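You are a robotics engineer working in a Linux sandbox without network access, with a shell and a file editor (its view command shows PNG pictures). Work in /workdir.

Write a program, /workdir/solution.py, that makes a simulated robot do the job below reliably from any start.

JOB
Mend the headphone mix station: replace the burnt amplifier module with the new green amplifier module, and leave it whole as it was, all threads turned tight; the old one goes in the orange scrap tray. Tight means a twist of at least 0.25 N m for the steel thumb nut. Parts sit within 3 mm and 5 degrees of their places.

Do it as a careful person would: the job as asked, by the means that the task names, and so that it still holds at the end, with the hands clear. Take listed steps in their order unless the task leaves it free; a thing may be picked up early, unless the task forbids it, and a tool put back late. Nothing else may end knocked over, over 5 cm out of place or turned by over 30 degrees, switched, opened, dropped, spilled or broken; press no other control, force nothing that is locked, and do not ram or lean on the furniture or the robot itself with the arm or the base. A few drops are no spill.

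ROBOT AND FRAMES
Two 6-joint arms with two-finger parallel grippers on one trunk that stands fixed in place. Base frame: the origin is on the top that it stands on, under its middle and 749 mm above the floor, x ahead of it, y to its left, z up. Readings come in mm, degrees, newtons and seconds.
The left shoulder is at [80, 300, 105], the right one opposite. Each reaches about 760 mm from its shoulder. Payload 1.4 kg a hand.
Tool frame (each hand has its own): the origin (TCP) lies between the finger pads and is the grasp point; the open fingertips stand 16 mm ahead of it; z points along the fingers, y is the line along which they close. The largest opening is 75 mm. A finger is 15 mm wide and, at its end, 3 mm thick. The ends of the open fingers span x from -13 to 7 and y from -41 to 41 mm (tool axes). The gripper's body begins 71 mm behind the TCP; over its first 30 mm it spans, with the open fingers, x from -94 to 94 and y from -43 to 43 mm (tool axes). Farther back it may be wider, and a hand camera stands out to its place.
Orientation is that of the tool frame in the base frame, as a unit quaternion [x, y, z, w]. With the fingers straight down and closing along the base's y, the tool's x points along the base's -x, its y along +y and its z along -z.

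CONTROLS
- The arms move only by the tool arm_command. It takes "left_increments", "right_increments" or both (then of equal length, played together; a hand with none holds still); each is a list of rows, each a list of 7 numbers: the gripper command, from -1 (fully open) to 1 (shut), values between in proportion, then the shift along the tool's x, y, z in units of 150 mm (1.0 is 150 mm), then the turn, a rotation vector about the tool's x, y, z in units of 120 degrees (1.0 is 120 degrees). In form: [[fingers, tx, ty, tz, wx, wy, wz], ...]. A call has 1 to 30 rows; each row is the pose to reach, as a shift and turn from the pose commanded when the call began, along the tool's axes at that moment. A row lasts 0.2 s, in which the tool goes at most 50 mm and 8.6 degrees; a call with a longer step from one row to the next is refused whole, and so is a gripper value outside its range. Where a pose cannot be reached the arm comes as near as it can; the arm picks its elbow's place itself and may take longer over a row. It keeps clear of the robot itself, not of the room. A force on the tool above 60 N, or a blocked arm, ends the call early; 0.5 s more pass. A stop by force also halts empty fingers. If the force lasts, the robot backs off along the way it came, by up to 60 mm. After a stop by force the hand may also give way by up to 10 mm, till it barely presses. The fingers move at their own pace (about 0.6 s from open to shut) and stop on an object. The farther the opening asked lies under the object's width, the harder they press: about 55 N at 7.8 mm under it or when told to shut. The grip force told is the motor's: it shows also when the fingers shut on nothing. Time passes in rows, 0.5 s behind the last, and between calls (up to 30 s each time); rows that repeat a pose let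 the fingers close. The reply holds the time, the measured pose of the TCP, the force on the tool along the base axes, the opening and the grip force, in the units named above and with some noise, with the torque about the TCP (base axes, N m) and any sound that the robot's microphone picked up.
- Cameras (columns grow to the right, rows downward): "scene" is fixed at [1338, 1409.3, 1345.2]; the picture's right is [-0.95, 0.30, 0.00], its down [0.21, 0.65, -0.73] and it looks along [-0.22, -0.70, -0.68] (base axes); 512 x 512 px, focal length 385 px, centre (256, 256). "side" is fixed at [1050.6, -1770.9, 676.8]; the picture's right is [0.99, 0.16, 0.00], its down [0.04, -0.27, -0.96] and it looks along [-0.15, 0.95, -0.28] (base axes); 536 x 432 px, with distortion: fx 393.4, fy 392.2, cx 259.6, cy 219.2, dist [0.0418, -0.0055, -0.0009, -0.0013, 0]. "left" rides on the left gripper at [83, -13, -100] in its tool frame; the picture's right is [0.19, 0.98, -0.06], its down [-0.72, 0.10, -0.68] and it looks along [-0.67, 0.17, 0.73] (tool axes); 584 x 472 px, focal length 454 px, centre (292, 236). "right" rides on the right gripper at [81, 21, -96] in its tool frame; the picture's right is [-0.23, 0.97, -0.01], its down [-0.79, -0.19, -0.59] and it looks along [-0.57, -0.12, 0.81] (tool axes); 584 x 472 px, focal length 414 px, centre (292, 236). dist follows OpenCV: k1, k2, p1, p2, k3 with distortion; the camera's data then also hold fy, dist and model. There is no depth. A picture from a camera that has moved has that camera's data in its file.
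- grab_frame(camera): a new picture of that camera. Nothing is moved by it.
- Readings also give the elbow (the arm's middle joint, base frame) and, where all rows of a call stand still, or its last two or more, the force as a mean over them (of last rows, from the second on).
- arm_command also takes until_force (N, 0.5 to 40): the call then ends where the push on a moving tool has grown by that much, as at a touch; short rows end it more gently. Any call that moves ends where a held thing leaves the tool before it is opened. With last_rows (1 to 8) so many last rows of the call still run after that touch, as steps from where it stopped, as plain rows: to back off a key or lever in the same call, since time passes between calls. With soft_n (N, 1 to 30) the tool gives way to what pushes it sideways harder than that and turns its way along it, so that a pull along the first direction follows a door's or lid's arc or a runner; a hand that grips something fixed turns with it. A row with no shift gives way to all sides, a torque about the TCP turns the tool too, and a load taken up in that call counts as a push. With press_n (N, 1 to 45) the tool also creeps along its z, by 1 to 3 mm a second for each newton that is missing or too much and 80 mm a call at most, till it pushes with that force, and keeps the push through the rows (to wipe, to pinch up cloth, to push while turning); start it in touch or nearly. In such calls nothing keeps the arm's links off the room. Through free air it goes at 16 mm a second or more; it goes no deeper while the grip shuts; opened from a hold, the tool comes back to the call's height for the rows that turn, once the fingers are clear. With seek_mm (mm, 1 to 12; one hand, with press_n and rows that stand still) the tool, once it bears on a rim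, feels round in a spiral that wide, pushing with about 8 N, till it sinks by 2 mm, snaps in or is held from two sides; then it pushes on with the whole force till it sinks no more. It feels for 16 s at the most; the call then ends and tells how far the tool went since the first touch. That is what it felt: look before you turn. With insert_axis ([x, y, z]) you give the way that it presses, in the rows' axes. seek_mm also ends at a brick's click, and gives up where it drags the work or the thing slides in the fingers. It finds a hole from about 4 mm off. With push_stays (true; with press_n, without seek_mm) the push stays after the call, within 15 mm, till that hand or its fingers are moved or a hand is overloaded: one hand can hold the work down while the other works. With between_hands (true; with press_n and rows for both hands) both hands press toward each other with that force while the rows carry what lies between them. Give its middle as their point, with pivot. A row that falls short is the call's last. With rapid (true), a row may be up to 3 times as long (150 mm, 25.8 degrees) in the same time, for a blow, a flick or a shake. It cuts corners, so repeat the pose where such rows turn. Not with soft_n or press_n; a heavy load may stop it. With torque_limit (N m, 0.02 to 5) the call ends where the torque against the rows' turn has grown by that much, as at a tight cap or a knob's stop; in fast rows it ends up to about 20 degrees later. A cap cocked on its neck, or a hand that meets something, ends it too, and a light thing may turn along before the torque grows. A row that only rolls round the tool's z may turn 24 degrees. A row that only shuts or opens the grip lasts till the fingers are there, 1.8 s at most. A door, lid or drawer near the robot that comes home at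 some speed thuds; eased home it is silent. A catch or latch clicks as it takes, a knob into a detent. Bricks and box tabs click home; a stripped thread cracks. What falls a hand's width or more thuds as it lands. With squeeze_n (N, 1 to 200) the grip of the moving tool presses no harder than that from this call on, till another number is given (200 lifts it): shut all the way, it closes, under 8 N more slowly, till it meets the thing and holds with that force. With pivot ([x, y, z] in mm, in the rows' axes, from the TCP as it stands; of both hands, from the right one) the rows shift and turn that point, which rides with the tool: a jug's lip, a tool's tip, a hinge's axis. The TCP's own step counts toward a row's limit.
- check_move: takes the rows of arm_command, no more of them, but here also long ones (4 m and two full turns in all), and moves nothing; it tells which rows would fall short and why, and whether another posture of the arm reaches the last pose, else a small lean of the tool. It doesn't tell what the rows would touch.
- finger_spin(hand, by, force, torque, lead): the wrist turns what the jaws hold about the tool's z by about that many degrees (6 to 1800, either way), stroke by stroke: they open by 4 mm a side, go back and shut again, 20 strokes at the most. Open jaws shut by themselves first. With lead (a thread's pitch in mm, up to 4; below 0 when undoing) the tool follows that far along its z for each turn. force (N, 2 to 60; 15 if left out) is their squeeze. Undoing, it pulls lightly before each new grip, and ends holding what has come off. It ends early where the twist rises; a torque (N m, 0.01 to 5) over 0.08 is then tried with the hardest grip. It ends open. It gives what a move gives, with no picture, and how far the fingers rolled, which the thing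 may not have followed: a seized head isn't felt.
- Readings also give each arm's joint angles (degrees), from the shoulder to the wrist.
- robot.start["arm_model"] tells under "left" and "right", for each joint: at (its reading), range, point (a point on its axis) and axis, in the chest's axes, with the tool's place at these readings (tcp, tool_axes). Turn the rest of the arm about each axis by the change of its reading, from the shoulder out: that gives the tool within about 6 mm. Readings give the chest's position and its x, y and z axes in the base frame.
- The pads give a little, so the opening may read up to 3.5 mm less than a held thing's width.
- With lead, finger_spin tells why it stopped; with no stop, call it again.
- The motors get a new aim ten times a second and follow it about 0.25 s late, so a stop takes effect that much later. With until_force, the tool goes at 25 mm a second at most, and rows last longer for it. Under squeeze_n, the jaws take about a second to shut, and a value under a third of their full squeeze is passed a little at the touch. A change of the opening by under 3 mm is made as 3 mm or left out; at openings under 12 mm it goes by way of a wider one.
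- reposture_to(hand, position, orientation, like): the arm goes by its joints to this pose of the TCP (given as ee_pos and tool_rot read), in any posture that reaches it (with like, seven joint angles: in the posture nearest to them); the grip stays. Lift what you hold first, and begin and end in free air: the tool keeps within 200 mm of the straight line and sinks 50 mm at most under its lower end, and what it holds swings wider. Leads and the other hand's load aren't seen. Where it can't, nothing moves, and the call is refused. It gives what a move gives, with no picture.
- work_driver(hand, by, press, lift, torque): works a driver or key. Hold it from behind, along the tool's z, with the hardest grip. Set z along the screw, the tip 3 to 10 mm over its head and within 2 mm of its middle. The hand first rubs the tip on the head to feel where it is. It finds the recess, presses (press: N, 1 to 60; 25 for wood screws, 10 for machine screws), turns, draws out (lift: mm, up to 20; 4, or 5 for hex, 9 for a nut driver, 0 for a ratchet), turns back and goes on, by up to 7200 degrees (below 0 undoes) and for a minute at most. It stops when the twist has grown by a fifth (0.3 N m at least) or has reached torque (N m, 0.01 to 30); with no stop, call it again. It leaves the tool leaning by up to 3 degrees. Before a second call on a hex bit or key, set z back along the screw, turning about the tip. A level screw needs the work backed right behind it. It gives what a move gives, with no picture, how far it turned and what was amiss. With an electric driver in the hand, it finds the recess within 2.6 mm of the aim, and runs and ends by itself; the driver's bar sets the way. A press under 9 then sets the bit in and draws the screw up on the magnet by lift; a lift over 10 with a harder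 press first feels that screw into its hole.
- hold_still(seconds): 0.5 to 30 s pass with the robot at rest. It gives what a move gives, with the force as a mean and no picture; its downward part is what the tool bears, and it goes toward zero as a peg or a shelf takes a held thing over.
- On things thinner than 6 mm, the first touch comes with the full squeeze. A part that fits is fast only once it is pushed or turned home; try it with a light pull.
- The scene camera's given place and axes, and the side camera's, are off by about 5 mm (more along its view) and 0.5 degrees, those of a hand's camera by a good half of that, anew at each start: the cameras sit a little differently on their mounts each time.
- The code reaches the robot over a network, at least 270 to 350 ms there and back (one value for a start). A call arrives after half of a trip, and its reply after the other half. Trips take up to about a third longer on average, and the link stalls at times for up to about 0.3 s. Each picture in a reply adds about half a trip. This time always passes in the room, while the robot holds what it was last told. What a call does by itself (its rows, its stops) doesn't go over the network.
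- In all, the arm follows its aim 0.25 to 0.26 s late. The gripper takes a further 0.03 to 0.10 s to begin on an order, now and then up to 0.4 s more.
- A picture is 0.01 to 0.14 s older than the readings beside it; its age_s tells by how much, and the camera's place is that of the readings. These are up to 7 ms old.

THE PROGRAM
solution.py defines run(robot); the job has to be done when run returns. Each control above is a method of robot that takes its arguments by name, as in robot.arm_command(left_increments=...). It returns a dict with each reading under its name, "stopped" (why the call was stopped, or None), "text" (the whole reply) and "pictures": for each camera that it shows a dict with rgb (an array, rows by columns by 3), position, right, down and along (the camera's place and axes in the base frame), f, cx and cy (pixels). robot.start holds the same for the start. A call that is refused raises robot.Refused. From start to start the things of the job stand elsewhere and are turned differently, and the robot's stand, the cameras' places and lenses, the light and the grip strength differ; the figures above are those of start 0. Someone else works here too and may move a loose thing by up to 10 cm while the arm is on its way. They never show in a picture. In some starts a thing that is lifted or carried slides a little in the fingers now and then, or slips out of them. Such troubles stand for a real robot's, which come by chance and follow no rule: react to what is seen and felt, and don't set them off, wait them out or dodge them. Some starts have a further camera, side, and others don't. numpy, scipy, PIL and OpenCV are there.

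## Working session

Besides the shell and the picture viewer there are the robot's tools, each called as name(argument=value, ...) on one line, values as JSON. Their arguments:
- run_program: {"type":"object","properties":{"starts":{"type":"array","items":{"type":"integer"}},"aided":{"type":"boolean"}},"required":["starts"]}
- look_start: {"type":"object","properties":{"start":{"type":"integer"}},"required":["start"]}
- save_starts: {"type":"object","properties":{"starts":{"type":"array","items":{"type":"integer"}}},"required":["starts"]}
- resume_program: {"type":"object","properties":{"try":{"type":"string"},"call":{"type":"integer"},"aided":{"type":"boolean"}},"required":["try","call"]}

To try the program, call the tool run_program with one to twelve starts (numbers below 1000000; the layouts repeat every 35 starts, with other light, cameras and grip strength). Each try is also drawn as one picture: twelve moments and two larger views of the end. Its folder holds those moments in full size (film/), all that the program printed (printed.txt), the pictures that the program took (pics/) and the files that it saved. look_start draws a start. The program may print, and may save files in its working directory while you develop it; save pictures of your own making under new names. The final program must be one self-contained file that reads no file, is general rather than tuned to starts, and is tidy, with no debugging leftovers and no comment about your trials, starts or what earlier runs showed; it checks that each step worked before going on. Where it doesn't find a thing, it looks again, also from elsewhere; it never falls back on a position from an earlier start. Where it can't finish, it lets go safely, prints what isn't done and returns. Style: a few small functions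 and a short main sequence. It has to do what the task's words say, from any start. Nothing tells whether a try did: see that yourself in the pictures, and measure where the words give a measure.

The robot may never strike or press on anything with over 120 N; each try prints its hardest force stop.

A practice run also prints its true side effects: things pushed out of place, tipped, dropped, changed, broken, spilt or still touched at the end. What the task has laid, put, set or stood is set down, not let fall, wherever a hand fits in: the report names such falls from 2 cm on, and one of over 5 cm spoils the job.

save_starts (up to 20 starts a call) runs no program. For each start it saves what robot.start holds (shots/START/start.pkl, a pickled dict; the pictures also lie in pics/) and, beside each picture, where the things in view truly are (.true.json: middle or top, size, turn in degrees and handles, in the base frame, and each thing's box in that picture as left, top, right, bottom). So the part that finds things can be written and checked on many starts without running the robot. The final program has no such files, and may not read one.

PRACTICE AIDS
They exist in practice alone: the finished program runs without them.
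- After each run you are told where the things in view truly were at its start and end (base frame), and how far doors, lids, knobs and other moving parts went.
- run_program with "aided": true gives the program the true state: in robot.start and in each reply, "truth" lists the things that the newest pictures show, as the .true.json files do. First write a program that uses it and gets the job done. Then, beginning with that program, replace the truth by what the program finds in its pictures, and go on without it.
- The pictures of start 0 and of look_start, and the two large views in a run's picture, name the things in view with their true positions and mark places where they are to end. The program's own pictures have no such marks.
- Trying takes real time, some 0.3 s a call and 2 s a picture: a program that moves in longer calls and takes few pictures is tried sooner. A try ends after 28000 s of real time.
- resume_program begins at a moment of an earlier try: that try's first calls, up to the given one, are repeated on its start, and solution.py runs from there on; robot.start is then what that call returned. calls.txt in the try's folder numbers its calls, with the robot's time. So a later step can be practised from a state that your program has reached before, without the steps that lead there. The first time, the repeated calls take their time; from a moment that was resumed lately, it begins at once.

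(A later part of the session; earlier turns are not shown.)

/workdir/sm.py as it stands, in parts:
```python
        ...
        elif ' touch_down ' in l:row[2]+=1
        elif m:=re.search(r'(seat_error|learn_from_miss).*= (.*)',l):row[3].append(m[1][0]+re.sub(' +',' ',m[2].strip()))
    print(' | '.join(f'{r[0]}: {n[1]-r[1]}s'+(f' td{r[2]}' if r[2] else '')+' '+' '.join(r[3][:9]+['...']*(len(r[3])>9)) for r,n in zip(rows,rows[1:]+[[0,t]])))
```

run_program(starts=[70,106,64,68,57])

```text
start 70: the program ran to its end; ended at 2127 s after 1290 calls; force stops 0; side effects: none; picture: runs/051_start70/film.png
truly, at the start (base frame, mm): mix station case middle [244.0, -215.0, 20.0], turned 85.0 degrees; mix station faceplate middle [244.0, -215.0, 42.0], turned 85.0 degrees; green amplifier module middle [336.0, 318.0, 12.0], turned 138.0 degrees; steel thumb nut middle [203.0, -298.0, 41.0], turned 85.0 degrees; steel thumb nut middle [218.0, -127.0, 41.0], turned 85.0 degrees; red level knob middle [269.0, -302.0, 46.0], turned 85.0 degrees; yellow level knob middle [273.0, -260.0, 46.0], turned 85.0 degrees; green level knob middle [276.0, -218.0, 46.0], turned 85.0 degrees; blue level knob middle [280.0, -176.0, 46.0], turned 85.0 degrees; white level knob middle [283.0, -134.0, 46.0], turned 85.0 degrees; orange scrap tray top [218.0, 227.0, 4.0], turned -89.0 degrees; grey spares board middle [255.0, 248.0, -1.0], turned 105.0 degrees; orange scrap tray middle [218.0, 227.0, 11.0], turned -89.0 degrees; pink polishing cloth middle [95.0, -600.0, 9.0], its own corners [[110.0, -711.0, -8.0], [89.0, -618.0, -9.0], [3.0, -545.0, -9.0], [192.0, -581.0, -9.0]], 32% lying open
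truly, at the end (base frame, mm): mix station case middle [248.0, -212.0, 20.0], turned 86.0 degrees; mix station faceplate middle [248.0, -212.0, 42.0], turned 86.0 degrees; steel thumb nut middle [208.0, -295.0, 41.0], turned -11.0 degrees; steel thumb nut middle [220.0, -124.0, 41.0], turned 32.0 degrees; red level knob middle [274.0, -298.0, 46.0], turned 85.0 degrees; yellow level knob middle [277.0, -256.0, 46.0], turned 87.0 degrees; green level knob middle [280.0, -214.0, 46.0], turned 86.0 degrees; blue level knob middle [283.0, -172.0, 46.0], turned 84.0 degrees; white level knob middle [285.0, -130.0, 46.0], turned 85.0 degrees; burnt amplifier module middle [218.0, 229.0, 16.0], turned 32.0 degrees; orange scrap tray top [218.0, 230.0, 4.0], turned -89.0 degrees; grey spares board middle [255.0, 248.0, -1.0], turned 105.0 degrees; orange scrap tray middle [218.0, 230.0, 11.0], turned -89.0 degrees; pink polishing cloth middle [95.0, -600.0, 9.0], its own corners [[110.0, -711.0, -8.0], [89.0, -618.0, -9.0], [3.0, -545.0, -9.0], [192.0, -581.0, -9.0]], 32% lying open; yellow kids t-shirt middle [-21.0, 518.0, 22.0], its own corners (two of the hem, then the upper outer ends) [[58.0, 526.0, -8.0], [-13.0, 515.0, -8.0], [-74.0, 615.0, -8.0], [37.0, 444.0, -8.0]], the middle of its top edge [-105.0, 537.0, -5.0], 20% lying open

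start 106: the program ran to its end; ended at 1886 s after 1080 calls; force stops 0; side effects: none; picture: runs/051_start106/film.png
truly, at the start (base frame, mm): mix station case middle [301.0, -195.0, 21.0], turned -93.0 degrees; mix station faceplate middle [301.0, -195.0, 44.0], turned -93.0 degrees; green amplifier module middle [17.0, -538.0, 7.0], turned 161.0 degrees; steel thumb nut middle [340.0, -112.0, 43.0], turned -93.0 degrees; steel thumb nut middle [330.0, -283.0, 43.0], turned -93.0 degrees; red level knob middle [274.0, -110.0, 48.0], turned -93.0 degrees; yellow level knob middle [272.0, -152.0, 48.0], turned -93.0 degrees; green level knob middle [269.0, -194.0, 48.0], turned -93.0 degrees; blue level knob middle [267.0, -235.0, 48.0], turned -93.0 degrees; white level knob middle [264.0, -277.0, 48.0], turned -93.0 degrees; orange scrap tray top [206.0, -527.0, 5.0], turned 15.0 degrees; pink polishing cloth middle [292.0, 290.0, 10.0], its own corners [[275.0, 401.0, -7.0], [298.0, 308.0, -7.0], [385.0, 237.0, -7.0], [196.0, 269.0, -7.0]], 32% lying open; care kit leaflet middle [631.0, 195.0, 227.0], turned -86.0 degrees; mix station leaflet middle [657.0, -246.0, 227.0], turned -88.0 degrees; orange scrap tray middle [206.0, -527.0, 12.0], turned 15.0 degrees; grey spares board middle [146.0, -541.0, 0.0], turned -84.0 degrees
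truly, at the end (base frame, mm): mix station case middle [298.0, -202.0, 21.0], turned -95.0 degrees; mix station faceplate middle [298.0, -203.0, 44.0], turned -95.0 degrees; green amplifier module middle [322.0, -204.0, 17.0], turned -95.0 degrees; steel thumb nut middle [340.0, -120.0, 43.0], turned -63.0 degrees; steel thumb nut middle [324.0, -291.0, 43.0], turned -92.0 degrees; red level knob middle [274.0, -116.0, 48.0], turned -96.0 degrees; yellow level knob middle [270.0, -158.0, 48.0], turned -95.0 degrees; green level knob middle [266.0, -199.0, 48.0], turned -94.0 degrees; blue level knob middle [262.0, -241.0, 48.0], turned -95.0 degrees; white level knob middle [258.0, -283.0, 48.0], turned -97.0 degrees; burnt amplifier module middle [205.0, -530.0, 17.0], turned -164.0 degrees; orange scrap tray top [206.0, -527.0, 5.0], turned 15.0 degrees; pink polishing cloth middle [292.0, 290.0, 10.0], its own corners [[275.0, 401.0, -7.0], [298.0, 308.0, -7.0], [385.0, 237.0, -7.0], [196.0, 269.0, -7.0]], 32% lying open; orange scrap tray middle [206.0, -527.0, 12.0], turned 15.0 degrees; grey spares board middle [146.0, -541.0, 0.0], turned -84.0 degrees; care kit leaflet middle [631.0, 195.0, 227.0], turned -86.0 degrees

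start 64: the program ran to its end; ended at 2132 s after 1230 calls; force stops 0; side effects: none; picture: runs/051_start64/film.png
truly, at the start (base frame, mm): mix station case middle [213.0, -89.0, 28.0], turned -179.0 degrees; mix station faceplate middle [213.0, -89.0, 51.0], turned -179.0 degrees; green amplifier module middle [326.0, 299.0, 20.0], turned 137.0 degrees; steel thumb nut middle [300.0, -121.0, 50.0], turned -179.0 degrees; steel thumb nut middle [128.0, -125.0, 50.0], turned -179.0 degrees; yellow level knob middle [255.0, -56.0, 55.0], turned -179.0 degrees; green level knob middle [213.0, -57.0, 55.0], turned -179.0 degrees; blue level knob middle [171.0, -58.0, 55.0], turned -179.0 degrees; white level knob middle [129.0, -59.0, 55.0], turned -179.0 degrees; orange scrap tray top [252.0, 254.0, 12.0], turned -87.0 degrees; grey spares board middle [294.0, 243.0, 7.0], turned 85.0 degrees; orange scrap tray middle [252.0, 254.0, 19.0], turned -87.0 degrees; blue album cassette middle [249.0, -359.0, -264.0], turned -173.0 degrees; black stylus scale middle [306.0, 226.0, -288.0], turned 94.0 degrees; pink polishing cloth middle [69.0, -578.0, 17.0], its own corners [[76.0, -690.0, 0.0], [62.0, -596.0, 0.0], [-19.0, -517.0, 0.0], [167.0, -566.0, 0.0]], 32% lying open
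truly, at the end (base frame, mm): mix station case middle [211.0, -89.0, 28.0], turned -178.0 degrees; mix station faceplate middle [212.0, -89.0, 51.0], turned -178.0 degrees; steel thumb nut middle [298.0, -121.0, 50.0], turned 9.0 degrees; steel thumb nut middle [126.0, -126.0, 50.0], turned -155.0 degrees; yellow level knob middle [252.0, -56.0, 55.0], turned -180.0 degrees; green level knob middle [210.0, -57.0, 55.0], turned -180.0 degrees; blue level knob middle [168.0, -59.0, 55.0], turned -179.0 degrees; white level knob middle [126.0, -60.0, 55.0], turned -179.0 degrees; burnt amplifier module middle [252.0, 254.0, 24.0], turned -86.0 degrees; orange scrap tray top [252.0, 254.0, 12.0], turned -87.0 degrees; orange scrap tray middle [252.0, 254.0, 19.0], turned -87.0 degrees; grey spares board middle [294.0, 243.0, 7.0], turned 85.0 degrees; yellow kids t-shirt middle [32.0, 545.0, 31.0], its own corners (two of the hem, then the upper outer ends) [[111.0, 548.0, 1.0], [39.0, 541.0, 0.0], [-14.0, 645.0, 0.0], [85.0, 467.0, 0.0]], the middle of its top edge [-51.0, 570.0, 4.0], 20% lying open; pink polishing cloth middle [69.0, -578.0, 17.0], its own corners [[76.0, -690.0, 0.0], [62.0, -596.0, 0.0], [-19.0, -517.0, 0.0], [167.0, -566.0, 0.0]], 32% lying open

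start 68: the program ran to its end; ended at 1789 s after 1058 calls; force stops 0; side effects: none; picture: runs/051_start68/film.png
truly, at the start (base frame, mm): mix station case middle [201.0, -33.0, 28.0], turned -147.0 degrees; mix station faceplate middle [201.0, -33.0, 51.0], turned -147.0 degrees; green amplifier module middle [97.0, -494.0, 21.0], turned 22.0 degrees; steel thumb nut middle [292.0, -14.0, 50.0], turned -147.0 degrees; steel thumb nut middle [148.0, -109.0, 50.0], turned -147.0 degrees; red level knob middle [254.0, 40.0, 55.0], turned -147.0 degrees; yellow level knob middle [218.0, 17.0, 55.0], turned -147.0 degrees; green level knob middle [183.0, -7.0, 55.0], turned -147.0 degrees; blue level knob middle [148.0, -30.0, 55.0], turned -147.0 degrees; white level knob middle [113.0, -53.0, 55.0], turned -147.0 degrees; orange scrap tray top [248.0, -474.0, 12.0], turned 94.0 degrees; pink polishing cloth middle [279.0, 399.0, 17.0], its own corners [[258.0, 509.0, 0.0], [284.0, 417.0, 0.0], [374.0, 349.0, 0.0], [183.0, 375.0, 0.0]], 32% lying open; care kit leaflet middle [621.0, 315.0, 234.0], turned -84.0 degrees; orange scrap tray middle [248.0, -474.0, 19.0], turned 94.0 degrees; grey spares board middle [189.0, -469.0, 7.0], turned -87.0 degrees; mix station leaflet middle [670.0, -139.0, 234.0], turned -83.0 degrees
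truly, at the end (base frame, mm): mix station case middle [202.0, -34.0, 28.0], turned -147.0 degrees; mix station faceplate middle [203.0, -34.0, 51.0], turned -147.0 degrees; green amplifier module middle [214.0, -54.0, 25.0], turned -148.0 degrees; steel thumb nut middle [293.0, -16.0, 50.0], turned -119.0 degrees; steel thumb nut middle [148.0, -109.0, 50.0], turned -66.0 degrees; red level knob middle [256.0, 39.0, 55.0], turned -149.0 degrees; yellow level knob middle [220.0, 16.0, 55.0], turned -148.0 degrees; green level knob middle [185.0, -7.0, 55.0], turned -147.0 degrees; blue level knob middle [149.0, -29.0, 55.0], turned -147.0 degrees; white level knob middle [114.0, -52.0, 55.0], turned -147.0 degrees; burnt amplifier module middle [248.0, -474.0, 24.0], turned -26.0 degrees; orange scrap tray top [248.0, -475.0, 12.0], turned 94.0 degrees; pink polishing cloth middle [279.0, 399.0, 17.0], its own corners [[258.0, 509.0, 0.0], [284.0, 417.0, 0.0], [374.0, 349.0, 0.0], [183.0, 375.0, 0.0]], 32% lying open; orange scrap tray middle [248.0, -475.0, 19.0], turned 94.0 degrees; grey spares board middle [189.0, -469.0, 7.0], turned -87.0 degrees; care kit leaflet middle [621.0, 315.0, 234.0], turned -84.0 degrees

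start 57: the program ran to its end; ended at 1940 s after 1178 calls; force stops 0; side effects: none; picture: runs/051_start57/film.png
truly, at the start (base frame, mm): mix station case middle [345.0, -164.0, 20.0], turned 49.0 degrees; mix station faceplate middle [345.0, -164.0, 43.0], turned 49.0 degrees; green amplifier module middle [479.0, 233.0, 12.0], turned -128.0 degrees; steel thumb nut middle [262.0, -206.0, 42.0], turned 49.0 degrees; steel thumb nut middle [376.0, -77.0, 42.0], turned 49.0 degrees; red level knob middle [313.0, -248.0, 47.0], turned 49.0 degrees; yellow level knob middle [341.0, -217.0, 47.0], turned 49.0 degrees; green level knob middle [369.0, -185.0, 47.0], turned 49.0 degrees; blue level knob middle [396.0, -154.0, 47.0], turned 49.0 degrees; white level knob middle [424.0, -122.0, 47.0], turned 49.0 degrees; orange scrap tray top [360.0, 211.0, 4.0], turned -35.0 degrees; orange scrap tray middle [360.0, 211.0, 11.0], turned -35.0 degrees; grey spares board middle [386.0, 182.0, -1.0], turned 87.0 degrees; white fan box inner wall middle [394.0, 216.0, -174.0], turned to 0.0 degrees (shut 90.0, open 0.0); yellow kids t-shirt middle [117.0, 526.0, 23.0], its own corners (two of the hem, then the upper outer ends) [[196.0, 524.0, -7.0], [124.0, 522.0, -7.0], [76.0, 628.0, -8.0], [165.0, 445.0, -8.0]], the middle of its top edge [36.0, 556.0, -4.0], 20% lying open; blue album cassette middle [290.0, -270.0, -272.0], turned 168.0 degrees
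truly, at the end (base frame, mm): mix station case middle [343.0, -164.0, 20.0], turned 49.0 degrees; mix station faceplate middle [342.0, -164.0, 43.0], turned 49.0 degrees; steel thumb nut middle [261.0, -206.0, 42.0], turned -138.0 degrees; steel thumb nut middle [374.0, -77.0, 42.0], turned -98.0 degrees; red level knob middle [312.0, -248.0, 47.0], turned 49.0 degrees; yellow level knob middle [340.0, -217.0, 47.0], turned 49.0 degrees; green level knob middle [367.0, -185.0, 47.0], turned 49.0 degrees; blue level knob middle [395.0, -154.0, 47.0], turned 47.0 degrees; white level knob middle [423.0, -122.0, 47.0], turned 48.0 degrees; burnt amplifier module middle [362.0, 212.0, 16.0], turned -96.0 degrees; orange scrap tray top [360.0, 211.0, 4.0], turned -35.0 degrees; orange scrap tray middle [360.0, 211.0, 11.0], turned -35.0 degrees; yellow kids t-shirt middle [117.0, 526.0, 23.0], its own corners (two of the hem, then the upper outer ends) [[196.0, 524.0, -7.0], [124.0, 522.0, -7.0], [76.0, 628.0, -8.0], [165.0, 445.0, -8.0]], the middle of its top edge [36.0, 556.0, -4.0], 20% lying open; grey spares board middle [386.0, 182.0, -1.0], turned 87.0 degrees; pink polishing cloth middle [92.0, -597.0, 10.0], its own corners [[92.0, -710.0, -7.0], [84.0, -615.0, -8.0], [8.0, -532.0, -8.0], [191.0, -591.0, -8.0]], 32% lying open; white fan box inner wall middle [394.0, 216.0, -174.0], turned to 0.0 degrees (shut 90.0, open 0.0)
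truly, parts that move: white fan box inner wall turns from 90 (shut) to 0 (open) degrees: 0 at the start, 0 to 0 on the way, 0 at the end
```

```bash
cd /workdir && sed -i "s/(seat_error|learn_from_miss).\*= (.\*)/(seat_error).*= (\\\\S+ \\\\S+|)/" sm.py && python sm.py 051
```

```text
### 051_start106 
0: 255s @0 | 1: 65s @116 | 2: 58s @154 | 3: 56s @189 | 4: 55s @226 | 5: 64s @262 | 6: 212s @303 | 7: 191s @406 | 8: 33s @503 | 9: 67s @528 | 10: 48s td1 @573 s1.08 0.73 | 11: 106s td1 @610 X629 the station is not where it was; | 12: 233s td1 @693 !797 T s0.91 11.35 | 13: 190s td1 @805 !882 T s-1.44 -12.62 | 14: 53s td1 @890 s1.00 -0.36 | 15: 44s td1 @926 s-1.29 -0.10 | 16: 42s td1 @957 s-1.13 1.31 | 17: 41s td1 @990 s-0.72 0.42 | 18: 64s td3 @1023 s-1.49 -1.41
### 051_start57 
0: 197s @0 | 1: 69s @97 | 2: 64s @142 | 3: 57s @186 | 4: 59s @225 | 5: 68s @264 | 6: 181s @306 | 7: 195s @396 | 8: 34s @491 | 9: 101s @517 | 10: 93s td1 @586 s0.76 -0.07 | 11: 61s td1 @652 | 12: 225s td1 @711 !805 T s-0.18 -4.46 | 13: 218s td1 @813 !910 T s1.32 -9.44 | 14: 48s td1 @918 s0.40 0.37 | 15: 37s td1 @954 s0.28 -0.28 | 16: 40s td1 @985 s0.54 -0.15 | 17: 36s td1 @1017 s0.15 -1.72 | 18: 147s td8 @1046 s1.06 -0.89
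### 051_start64 
0: 238s @0 | 1: 71s @107 | 2: 63s @152 | 3: 54s @195 | 4: 50s @233 | 5: 59s @270 | 6: 246s @310 !327 left row 4: the arm would meet the robot's body; short by 6.0 mm and 1.0 ; X327 the left arm cannot reach; | 7: 191s @437 | 8: 34s @531 | 9: 112s @557 | 10: 53s td1 @629 s0.91 0.32 | 11: 252s td1 @675 X681 the faceplate is not where it was; X750 the faceplate is nowhere to be seen; | 12: 269s td1 @836 !921 left row 4: the arm would meet the robot's body; short by 14.0 mm and 3.0; X921 the left arm cannot reach; !956 T s-0.78 0.21 | 13: 219s td1 @964 !1053 T s0.51 1.96 | 14: 50s td1 @1061 s0.41 -1.01 | 15: 37s td1 @1102 s0.58 -1.11 | 16: 34s td1 @1133 s0.73 -1.54 | 17: 37s td1 @1160 s0.51 -0.55 | 18: 50s td1 @1191 s0.24 0.20
### 051_start68 
0: 215s @0 | 1: 67s @97 | 2: 56s @137 | 3: 55s @176 | 4: 49s @215 | 5: 57s @252 | 6: 188s @290 | 7: 200s @386 | 8: 31s @488 | 9: 75s @514 | 10: 58s td1 @562 s0.93 0.62 | 11: 53s td1 @606 | 12: 205s td1 @653 !742 T s-1.62 17.38 | 13: 216s td1 @750 !843 T s0.86 -15.89 | 14: 56s td1 @851 s0.30 -2.11 | 15: 51s td1 @892 s0.11 -0.68 | 16: 49s td1 @934 s-0.81 -0.29 | 17: 36s td1 @978 s-0.15 -0.55 | 18: 57s td1 @1007 s1.24 -0.08
### 051_start70 
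0: 223s @0 | 1: 63s @103 | 2: 56s @143 | 3: 57s @182 | 4: 61s @220 | 5: 66s @260 | 6: 324s @302 | 7: 203s @495 | 8: 32s @601 | 9: 109s @626 | 10: 72s td1 @699 s0.21 -0.20 | 11: 115s td1 @750 X774 the station is not where it was; | 12: 294s td1 @835 !986 T s-0.15 1.98 | 13: 214s td1 @994 !1091 T s-0.20 -8.44 | 14: 61s td1 @1099 s-0.35 -0.24 | 15: 40s td1 @1151 s0.95 1.18 | 16: 37s td1 @1182 s-0.43 0.59 | 17: 45s td1 @1211 s-1.00 -1.96 | 18: 45s td1 @1251 s0.20 -1.05
```

```bash
cd /workdir && ls && cat build.py && wc -l src/*.py && cat solution.py && cat devrun.py
```

```text
__pycache__
build.py
cal.py
cal2.py
cal3.py
desync.py
dev.py
dev_solution.py
devlib.py
devrun.py
ed.py
err.py
exp_nut.py
exp_on.py
fake.py
far.py
fing.py
fitcase.py
fitmod.py
fitsmall.py
fp.py
gd.py
geo.py
getsights.py
gp.pkl
gp2.py
gp3.py
gpcal.py
guard.py
guardfit.py
jl.py
kf.py
lab.py
lag.py
lm.py
lv.py
m.py
mont.py
old
own.py
pics
pl.py
plan_test.py
prep.pkl
runs
seg.py
shots
sights.pkl
sm.py
sol.py
solution.py
src
stairs.pkl
start0
stiff.py
t1.py
t10.py
t2.py
t3.py
t4.py
t5.py
t6.py
t7.py
t8.py
t9.py
tab.py
tab2.py
tracer.py
v
vis.py
x.py
zoom.py
import glob
open('/workdir/sol.py','w').write(''.join(open(f).read() for f in sorted(glob.glob('/workdir/src/*.py'))).rstrip()+'\n')
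   135 src/a_geometry.py
   264 src/b_vision.py
   209 src/c_parts.py
    70 src/d_calibration.py
   305 src/e_arm.py
   174 src/f_bench.py
   267 src/g_seeing.py
   148 src/h_planning.py
   393 src/i_handling.py
    74 src/j_job.py
  2039 total
import sys;sys.path.insert(0,'/workdir')
from devrun import *
def run(robot):go(robot)
"runs the job's steps with logging and a checkpoint before each"
from devlib import *
import tracer
def go(robot,ck=None,first=0,last=99,tries=True,only=None):
    b=bload(ck,robot) if ck else Bench(Rec(robot))
    if ck:
        for a in b.arms:a.note(robot.start);a.robot.start=dict(robot.start,pictures=b.pics)
    else:b.pics={k:robot.start['pictures'][k] for k in SHOULDER}
    tracer.install(b)
    for k,(text,step,*args) in enumerate(sol.steps(b)):
        if first<=k<=last and (only is None or k in only):
            log(f'== {k} {text}');bsave(f'ck{k:02d}.pkl',b)
            try:sol.attempt(b,step,*args) if tries else step(b,*args)
            except Trouble as e:print('FAILED',k,text,e);bsave('ckfail.pkl',b);return b
    bsave("ckend.pkl",b)
    if last==99 and only is None and first<99:
        for a in b.arms:b.rest(a)
    return b
```

```bash
cd /workdir && cat src/j_job.py && cat tracer.py && cat sm.py
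```

```text
# ------------------------------------------------------------------ the job


def recover(bench):
    """Takes all force out of the arms, gets the hands clear and empty, and sees where the station stands."""
    for arm in sorted(bench.arms, key=lambda arm: arm.part is None):
        with contextlib.suppress(Trouble):
            arm.relax()
            if arm.part and arm.part.seated:
                let_go(bench, arm)
            elif arm.part and not arm.holds:
                bench.lose(arm.part)
            if not arm.part and arm.width > 3:
                arm.grip(max(arm.opening, 45))
            if bench.gap(arm, arm.q) < 12:
                arm.rise(25)
    for arm in bench.arms:
        with contextlib.suppress(Trouble):
            if arm.part:
                park(bench, arm)
        if arm.part and not arm.holds:
            bench.lose(arm.part)
    with contextlib.suppress(Trouble):
        if bench.explored:
            find_station(bench)


def attempt(bench, step, *arguments):
    """Does a step, and again from where things stand if it fails."""
    bench.caution = 0
    for tries_left in range(6, -1, -1):
        try:
            return step(bench, *arguments)
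        except Trouble as trouble:
            recover(bench)
            bench.caution += 4 if isinstance(trouble, OutOfReach) else 1
            if not tries_left:
                raise


def prepare(bench):
    survey(bench)
    bench.reserved = room_in(~bench.footprint(bench.plate, plan_lift(bench)[2])) < 20


def steps(bench):
    yield "find the station, the tray and the new module", prepare
    for knob in bench.knobs:
        yield f"take off the {knob.name}", take_off, knob, pull_off
    for nut in bench.nuts:
        yield f"take off the {nut.name}", take_off, nut, unscrew
    yield "take off the faceplate", take_off, bench.plate, lift_plate
    yield "put the burnt module in the scrap tray", scrap, bench.old
    yield "plug in the new module", push_home, bench.new
    yield "put the faceplate back", lay_plate, bench.plate
    for nut in bench.nuts:
        yield f"screw the {nut.name} tight", screw_on, nut
    for knob in bench.knobs:
        yield f"put the {knob.name} back", push_home, knob


def run(robot):
    bench = Bench(robot)
    to_do = list(steps(bench))
    try:
        while to_do:
            attempt(bench, *to_do[0][1:])
            to_do.pop(0)
        print("The station is mended.")
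    except Trouble as trouble:
        print(f"Stopped: {trouble}. Not done: {'; '.join(step[0] for step in to_do)}.")
    for arm in bench.arms * 2:
        with contextlib.suppress(Trouble):
            bench.rest(arm)
"wraps the program's functions with logging and checkpoints (development only)"
from devlib import *
B=[None];depth=[0]
def fmt(x):
    if isinstance(x,Part):return x.name
    if isinstance(x,Arm):return x.side
    if isinstance(x,dict):return ''
    if isinstance(x,Match):return 'M%.2f/%d %s'%(x.share,x.count,P(x.T))
    if isinstance(x,np.ndarray):return P(x) if x.shape==(4,4) else str(x) if x.size<7 else ''
    if isinstance(x,(tuple,list)):return ' '.join(map(fmt,x[:6]))
    if isinstance(x,(float,np.floating)):return '%.2f'%x
    return '' if isinstance(x,(Bench,View)) or x is None else str(x)[:30]
def wrapf(owner,name,enter=False,after=None):
    f=getattr(owner,name,None)
    if f is None:return
    def g(*a,**k):
        r=B[0].arms[0].robot;t0=time.process_time()
        if enter:log(' '*depth[0]+f'{r.count} t{r.t:.0f} > {name}',fmt(a))
        depth[0]+=1
        try:out=f(*a,**k)
        except Trouble as e:log(' '*depth[0]+f'{r.count} x {name}: {e}');raise
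        finally:depth[0]-=1
        dt=time.process_time()-t0
        if not enter or out is not None or after:log(' '*depth[0]+f'{r.count} {name}',fmt(a),'=',fmt(out),after(*a) if after else '',f'cpu{dt:.0f}' if dt>2 else '')
        return out
    setattr(owner,name,g)
def held(arm):
    b=B[0]
    return f'F{arm.force} w{arm.width} '+(f'seat{log6(inv(b.station@arm.part.home)@arm.tool@inv(arm.grasp))}' if arm.part else P(inv(b.station)@arm.tool@DOWN))
def install(b):
    B[0]=b;look=Arm.look
    def lk(a):
        v=look(a);pic=dict(f=v.f,cx=v.picture['cx'],cy=v.picture['cy'],rgb=cv2.imencode('.jpg',v.rgb,[cv2.IMWRITE_JPEG_QUALITY,95,cv2.IMWRITE_JPEG_SAMPLING_FACTOR,cv2.IMWRITE_JPEG_SAMPLING_FACTOR_444])[1])
        pickle.dump(dict(pic=pic,cam=v.camera,tool=a.tool,q=a.q,side=a.side,width=a.width,S=b.station,grasp=a.grasp,held=a.part and a.part.name,parts={p.name:(p.seated,b.where(p)) for p in b.parts}),open(f'view_{a.robot.count:04d}.pkl','wb'));return v
    Arm.look=lk;up=Calibration.update
    def upd(c,side,q,m):
        d=log6(inv(c.station)@m.T);S=c.station;up(c,side,q,m);log(' '*depth[0]+f'{b.arms[0].robot.count} sight {side} {m.share:.2f}/{m.count} {d} moved {log6(inv(S)@c.station)[[0,1,5]]}')
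    Calibration.update=upd
    for n in('survey','search','find','find_station','pick_up','set_down','pull_off','unscrew','lift_plate','push_home','screw_on','lay_plate','recover','park','loosen','tighten','start_thread','take','enter','fetch','scrap','let_go'):wrapf(sol,n,True)
    wrapf(Bench,'back_away',True);wrapf(Arm,'anchor',after=lambda a:f'{a.adrift} {a.command-a.q}')
    for n in('track','detect_near','confirm','plan_hold','learn_from_miss','plan_pick','plan_spot','plan_turning','seat_error','sits_right','plan_lift'):wrapf(sol,n)
    wrapf(sol,'locate',after=lambda b,v,p:P(p.T));wrapf(Arm,'push',after=lambda a,*_:held(a))
    wrapf(sol,'check_hand',after=lambda a,*_:f'{log6(a.grasp@DOWN)} w{a.width}');wrapf(sol,'touch_down',after=lambda b,a,*_:held(a));wrapf(Arm,'trim',after=lambda a,T,*_:f'{log6(inv(T)@a.tool@inv(a.grasp))}');wrapf(sol,'post_watcher',True);wrapf(sol,'stroke',after=lambda b,a,*_:held(a)+f' j6 {a.command[5]-a.q[5]:.2f}')
    send=Arm.send;JL=open('joints.txt','w')
    def sd(a,postures,*r,**k):
        q0,c0=a.q,a.command;goal=sys._getframe(1).f_locals.get('points');name=sys._getframe(2).f_code.co_name+'/'+sys._getframe(1).f_code.co_name
        try:return send(a,postures,*r,**k)
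        finally:print(a.robot.count,a.side,name,len(postures),*np.r_[q0,c0,a.q if goal is None else goal[-1],a.command,a.q,a.lag.T.ravel(),a.force].round(3),file=JL,flush=True)
    Arm.send=sd
"summary of runs' logs: step times, troubles, sounds"
import sys,re,glob
for d in sorted(glob.glob(f'/workdir/runs/{sys.argv[1]}*')):
    print('###',d.split('/')[-1],open(d+'/printed.txt').read().strip()[-300:]);L=open(d+'/log.txt').read().split('\n');t=0;row=None;rows=[]
    for l in L:
        if l.startswith('=='):row=[l.split()[1],t,0,[]];rows.append(row)
        elif m:=re.match(r' *(\d+) t(\d+) >',l):
            t=int(m[2])
            if not row[3]:row[1]=t;row[3].append('@'+m[1])
        elif m:=re.match(r' *(\d+) x \w+: (.*)',l):
            if not any(m[2][:70] in e and m[1] in e for e in row[3]):row[3].append(f'X{m[1]} {m[2][:70]};')
        elif m:=re.match(r' *! (\d+) (.*)',l):
            if not re.fullmatch(r"\['heard: (pop|snap)'\]",m[2]):row[3].append(f'!{m[1]} '+('T' if 'torque grew' in m[2] else re.sub(r'hand out of reach.*?\(','',m[2])[2:75]+';'))
        elif ' touch_down ' in l:row[2]+=1
        elif m:=re.search(r'(seat_error).*= (\S+ \S+|)',l):row[3].append(m[1][0]+re.sub(' +',' ',m[2].strip()))
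    print(' | '.join(f'{r[0]}: {n[1]-r[1]}s'+(f' td{r[2]}' if r[2] else '')+' '+' '.join(r[3][:9]+['...']*(len(r[3])>9)) for r,n in zip(rows,rows[1:]+[[0,t]])))
```

```bash
cd /workdir && cat src/g_seeing.py
```

```text
# ------------------------------------------------------------------ finding things

WITHIN_REACH = np.array([(x, y, 0) for x in range(-80, 520, 40) for y in range(-660, 661, 40)
                         if (x > 100 or abs(y) > 420) and np.hypot(x - 60, abs(y) - 300) < (540 if abs(y) < 420 else 390)])
STATION_HEIGHTS = PLATE_TOP + np.arange(-40, 41, 20)  # as an arm sees them before it is calibrated


def best_of(matches):
    return max(matches, key=lambda match: match.worth, default=Match(None))


def best_slide(view, part, guesses, reach):
    return max((view.slide(part.edges, T, reach) for T in guesses), key=lambda found: found[0])[1]


def viewpoint(bench, arm, points, wanted, distance, others, visited=()):
    """A new posture, clear of the other arm's, from which the camera shows much that is wanted, and how well it shows each point."""
    q = bench.random.uniform((-130, -45, 35, 0, -55, -110), (130, 60, 160, 82, 55, 110), (30000, 6))
    tools = bench.calibration.tool(arm.side, q)
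    cameras = tools @ arm.mount
    ok = (cameras[:, 2, 2] < -.62) & (cameras[:, 2, 3] < 1.25 * distance) & (arm.slack(q) > 4)
    ok &= tools[:, 2, 3] > 55 + np.where(on_chart(bench.leeway, tools[:, :3, 3]) > 55, bench.table, CLUTTER)
    ok = np.flatnonzero(ok & (gap_to_boxes(tools[:, None, :3, 3], 55, bench.boxes()) > 0))[:3000]
    q, cameras = q[ok], cameras[ok]
    rays = np.float32(points) - np.float32(cameras[:, None, :3, 3])
    view = arm.view(arm.robot.start["pictures"][arm.side])
    room = cv2.distanceTransform(np.pad(1 - view.covered[1:-1, 1:-1], 1), cv2.DIST_L2, 3)
    in_view = np.clip(sample(room, view.pixel(rays @ np.float32(cameras[:, :3, :3]))) / 30 - .5, 0, 1)
    shown = in_view * (rays[..., 2] < -.6 * norm(rays)) * np.minimum(distance / norm(rays), 1) ** 4
    merit = shown @ wanted / (1 + np.abs(q - arm.q).max(1) / 400)
    for camera in visited:
        merit *= np.clip(norm((cameras - camera)[:, :3, 3]) / 80, .3, 1)
    for batch in np.array_split(np.argsort(-merit), 50):
        for k in batch[np.min([bench.gap(arm, q[batch], other=other) for other in others], 0) > 35]:
            return merit[k], arm, q[k], shown[k]
    return 0, arm, arm.q, 0


def look_around(bench, points, count, distance, arms=(), wanted=1.0):
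    """Takes pictures, each from where it shows most of the points that are still unseen."""
    wanted, visited = wanted * np.ones(len(points)), []
    for _ in range(count):
        options = [viewpoint(bench, arm, points, wanted, distance, [REST[arm.other.side]], visited) for arm in arms or bench.arms]
        _, arm, q, shown = max(options, key=lambda option: option[0])
        wanted *= 1 - .85 * shown
        with contextlib.suppress(OutOfReach):
            bench.rest(arm.other)
            bench.travel(arm, q)
        visited.append(bench.calibration.tool(arm.side, q) @ arm.mount)
        yield arm, arm.look()


def on_seat(bench, part, T):
    off = apply(inv(bench.station @ part.home), T[:3, 3])
    return norm(off[:2]) < 5 and abs(off[2]) < part.entry + 3 and tilt_of(T) < 12


def can_rest(bench, part, T):
    """Whether a small part can lie like that: on something, and not within anything."""
    middle = apply(T, part.patch[0])
    on_case = np.all(np.abs(apply(inv(bench.station), middle)[:2]) < (110, 65))
    free = gap_to_boxes(middle[None], 5, bench.boxes(part)) > 0 or on_seat(bench, part, T)
    return free and -3 < middle[2] - bench.table < 38 + PLATE_TOP * on_case


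def refit(bench, view, part, T, spins=(0,)):
    """Fits a loose part near T, trying it spun about its own axis; a small part has to show its colour, too."""
    sigma = [10, 10, 10, part.slant, part.slant, 10] if tilt_of(T) < 10 else [10] * 6
    match = view.fit(part.edges, T, sigma, (8, 5, 4, 3, 3))
    match = best_of([match] + [view.fit(part.edges, match.T @ turn(2, spin), sigma, (4, 3, 3)) for spin in spins])
    middle, radius = part.patch
    painted = view.share_painted(apply(match.T, middle + grid(*[(-.45, 0, .45)] * 3).T * radius), part.colour)
    return match if part not in bench.small or painted > .4 and can_rest(bench, part, match.T) else Match(T)


def detect(bench, view, part, heights, region=True):
    """The best match for a part that lies at one of these heights over the table, in a region of the chart."""
    (middle, radius), matches = part.patch, []
    for height in heights:
        for place in view.patches(part.colour, radius, bench.table + height + middle[2], 1 + 3 // len(heights), region):
            reach = .8 * radius * view.f / norm(place - view.camera[:3, 3]) + 6
            for lie in part.lies:
                guesses = level(*place, np.arange(0, 360, 10)) @ lie @ inv(shift(*middle))
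                matches.append(refit(bench, view, part, best_slide(view, part, guesses, reach)))
    matches.sort(key=lambda match: match.worth)
    return best_of(refit(bench, view, part, match.T, part.spins) for match in matches[-5:])


def track(bench, view, part, T):
    """The best match for a part that lies much as at T."""
    guesses = [shift(*k * (view.camera - T)[:3, 3]) @ T for k in (0, -.08, .08)]
    return best_of(refit(bench, view, part, view.slide(part.edges, guess, 45)[1], part.spins) for guess in guesses)


def detect_near(bench, view, part, T):
    """The best match for a part that lies near T, on whichever face."""
    middle = apply(T, part.patch[0])
    return detect(bench, view, part, [middle[2] - part.patch[0][2] - bench.table], norm((CHART - middle)[..., :2]) < 30)


def as_expected(view, match, T):
    """Whether a match, though perhaps faint, shows a part just where it should be."""
    return match.share > .45 and match.count > 20 and norm(np.subtract(*view.project([match.T[:3, 3], T[:3, 3]]))) < 15


def locate(bench, view, part):
    """Refines the pose of a loose part; tells whether it is still about where it was."""
    match = track(bench, view, part, part.T)
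    if match.share < .8 or tilt_of(match.T) > 30:
        fresh = detect_near(bench, view, part, part.T)
        match = fresh if fresh.worth > max(match.worth + .6, 1.3) else match
    if seen := match.worth > 1.3 or as_expected(view, match, part.T):
        part.T = match.T
    return seen


def agree(bench, part, a, b):
    """Whether two matches are good, and show the same."""
    near = norm(apply(a.T, part.patch[0]) - apply(b.T, part.patch[0])) < 6 + .4 * part.patch[1] and tilt_of(inv(a.T) @ b.T) < 20
    return near and min(a.worth, b.worth) > 1.1 and a.share + b.share > 1.5 - .025 * bench.caution


def confirm(bench, part, T):
    """Tells whether two close looks from different sides show a loose part near T, and notes how it lies."""
    views, guesses = [], []
    for _, view in look_around(bench, apply(T, part.corners), 4, 190):
        views.append(view)
        guesses += [match.T for match in (track(bench, view, part, T), detect_near(bench, view, part, T)) if match.worth > 1.1]
        pairs = [pair for guess in guesses for pair in itertools.combinations([track(bench, view, part, guess) for view in views], 2)
                 if agree(bench, part, *pair)]
        if pairs:
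            part.T, part.astray = best_of(max(pairs, key=lambda pair: pair[0].worth + pair[1].worth)).T, False
            bench.admit(part, 90 + 1.3 * part.patch[1])
        if pairs or len(guesses) < 2 * len(views) - 3:
            break
    return bool(pairs)


def search(bench, part, around, views=()):
    """Searches these pictures for a loose part, and then new ones, first around a place and then farther off."""
    points = WITHIN_REACH + (0, 0, bench.table)
    further = look_around(bench, points, 16, 330, wanted=.01 + np.exp(-norm((points - around[:3, 3])[:, :2]) / 70))
    levels = [(4, room_in(~bench.top) < 80), (PLATE_TOP + BOARD * (not bench.plate.seated), bench.footprint(bench.case))]
    matches, wrong = [], []
    for count, batch in enumerate(itertools.chain([views], ([view] for _, view in further))):
        matches += [detect(bench, view, part, [height], region) for view in batch for height, region in levels]
        match = best_of(match for match in matches if match.worth > max(2.5 - .2 * count, 1.2)
                        and all(norm((match.T - other.T)[:3, 3]) > 25 or match.worth > other.worth + .3 for other in wrong))
        if match.T is not None:
            if confirm(bench, part, match.T):
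                return
            wrong.append(match)
    raise Trouble(f"the {part.name} is nowhere to be seen")


def find(bench, part):
    """Looks at a loose part from near by, and searches if it is not where it was."""
    if not confirm(bench, part, part.T):
        search(bench, part, part.T)
    if part in bench.small and on_seat(bench, part, part.T):
        part.seated, part.rise = True, max((part.T - bench.station @ part.home)[2, 3] - 1, 0)
        raise Trouble(f"the {part.name} is on its seat")


def sight(bench, arm, view):
    """Finds the station in a picture, which refines its pose and the arm's calibration; gives the match or None."""
    top = bench.plate if bench.plate.seated else bench.case
    for reach, depths, rolls in ((21, [0], [0]), (120, (-15, 0, 15), (-5, 0, 5)), (0, [], [])):
        if reach:
            T = best_slide(view, top, view.camera @ level(0, 0, *grid(depths, rolls)) @ inv(view.camera) @ bench.station, reach)
        elif (T := detect(bench, view, top, STATION_HEIGHTS).T) is None:
            break
        match = view.fit(top.edges, T, [10, 10, 10, 5, 5, 5], (12, 8, 6, 4, 3, 3))
        if match.share > .55 and match.count > 60 or 0 < reach < 30 and match.worth > 1.1:
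            bench.calibration.update(arm.side, arm.q, match)
            return match


def check_hand(arm, view, fresh=False):
    """Sees how the held part sits in the fingers, and assumes no more slip than the picture calls for."""
    if not arm.holds:
        raise Trouble(f"the {arm.part.name} is not in the fingers")
    expected, (depths, angles) = arm.tool @ inv(arm.grasp), grid((-6, 0, 6, 12), range(-16, 17, 8))
    slid = best_slide(view, arm.part, arm.tool @ shift(z=depths) @ turn(1, angles) @ inv(arm.grasp), 30)
    options = [(expected, [.01] * 6), (expected, [1.5, 1, .8, 1.5, 1.5, 3]), (slid, [9, 3, 9, 6, 12, 18])][fresh:]
    matches = [view.fit(arm.part.edges, T, sigma, (6, 4, 3, 3), expected, arm.grasp) for T, sigma in options]
    match = next(match for match in matches if match.share >= max(other.share for other in matches) - .07)
    if match.worth > 1:
        arm.grasp = inv(match.T) @ arm.tool
    view.cover(apply(arm.tool @ inv(arm.grasp), arm.part.corners))
    return match


def seat_error(view, part, seat):
    """How high over its seat a part is seen and how far turned, and the weights of these two; None if it is not seen."""
    match = best_of(view.fit(part.edges, T, [.4, .4, 9, .3, .3, 20], (5, 4, 3, 3), seat)
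                    for T in seat @ level(0, 0, *grid(np.arange(0, part.entry, 2), (-10, 0, 10))))
    if match.worth > 1 or as_expected(view, match, seat):
        marks = view.fit(part.marks, match.T, [1, 1, .01, .01, .01, 10], (4, 3, 3))
        return [(match.T - seat)[2, 3], yaw_of(inv(seat) @ marks.T)], [1 / match.covariance[2, 2], 1 / marks.covariance[5, 5]]


def sits_right(bench, arm, part, high, turned_by=180):
    """Tells whether a mounted part is within these limits of its place; in doubt it looks from several sides."""
    sightings = []
    for _, view in itertools.chain([(arm, arm.look())], look_around(bench, apply(bench.where(part), part.corners), 3, 190, [arm])):
        if (station := sight(bench, arm, view)) and (error := seat_error(view, part, station.T @ part.home)):
            sightings.append(error)
            errors, weights = zip(*sightings)
            rise, spin = np.average(errors, 0, weights)
            if rise < high and abs(spin) < turned_by:
                return True
    if not sightings:
        bench.lose(part)
        raise Trouble(f"the {part.name} is not in its place")
    return False


def find_station(bench):
    """Looks from several sides until the station is seen."""
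    points = WITHIN_REACH + (0, 0, bench.table + PLATE_TOP)
    wanted = np.exp(-norm(points - bench.station[:3, 3]) / 50)
    if not any(sight(bench, arm, view) for arm, view in look_around(bench, points, 8, 300, wanted=wanted)):
        raise Trouble("the station is nowhere to be seen")


def chart_table(bench, arm, views):
    """Notes where the pictures of one camera show the bare, green table."""
    colours, seen = map(np.array, zip(*[view.chart(bench.table) for view in views]))
    hues = colours[..., 1:]
    near = seen & (norm(CHART - bench.station[:3, 3]) < 320)
    arm.table_hue = np.median(hues[near & (hues[..., 0] < np.median(hues[near][:, 0]))], 0)
    bare = np.uint8(seen & (CHART[..., 0] < bench.front) & (norm((hues - arm.table_hue) * (1, .6)) < .13))
    bench.bare |= np.any([cv2.morphologyEx(mask, cv2.MORPH_OPEN, np.ones((5, 5))) for mask in bare], 0)
    bench.top = cv2.morphologyEx(np.uint8(bench.bare), cv2.MORPH_CLOSE, np.ones((91, 91)), borderValue=0) + bench.bare > 0


def survey(bench):
    """Finds the station, calibrates both arms on it, and finds the tray, the new module and the bare table."""
    shots, match = {arm: [(arm.q, arm.look())] for arm in bench.arms}, Match(None)
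    for count, (arm, view) in enumerate(look_around(bench, WITHIN_REACH, 24, 480)):
        shots[arm].append((arm.q, view))
        if match.worth < 4:
            match = best_of([match, detect(bench, view, bench.plate, STATION_HEIGHTS)])
        if count > 9 and match.worth > 1:
            break
    else:
        raise Trouble("the station is nowhere to be seen")
    bench.calibration.restart_station(match.T)
    for arm in bench.arms:
        arm.find_camera([view for _, view in shots[arm]])
    for distance, wanted in ((330, 1), (200, 3)):
        for arm in bench.arms:
            views = look_around(bench, apply(bench.station, grid(range(-90, 91, 30), (-40, 0, 40), [0]).T), wanted + 4, distance, [arm])
            if len(list(itertools.islice((view for _, view in views if sight(bench, arm, view)), wanted))) < wanted:
                raise Trouble(f"the {arm.side} camera does not find the station")
        bench.explored = True
        bench.admit(bench.case, 190)
    for arm in bench.arms:
        for q, view in shots[arm]:
            view.camera = bench.calibration.tool(arm.side, q) @ arm.mount
        chart_table(bench, arm, [view for _, view in shots[arm]])
    views = [view for arm in bench.arms for _, view in shots[arm]]
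    search(bench, bench.tray, bench.station, views)
    search(bench, bench.new, bench.tray.T, views)
```

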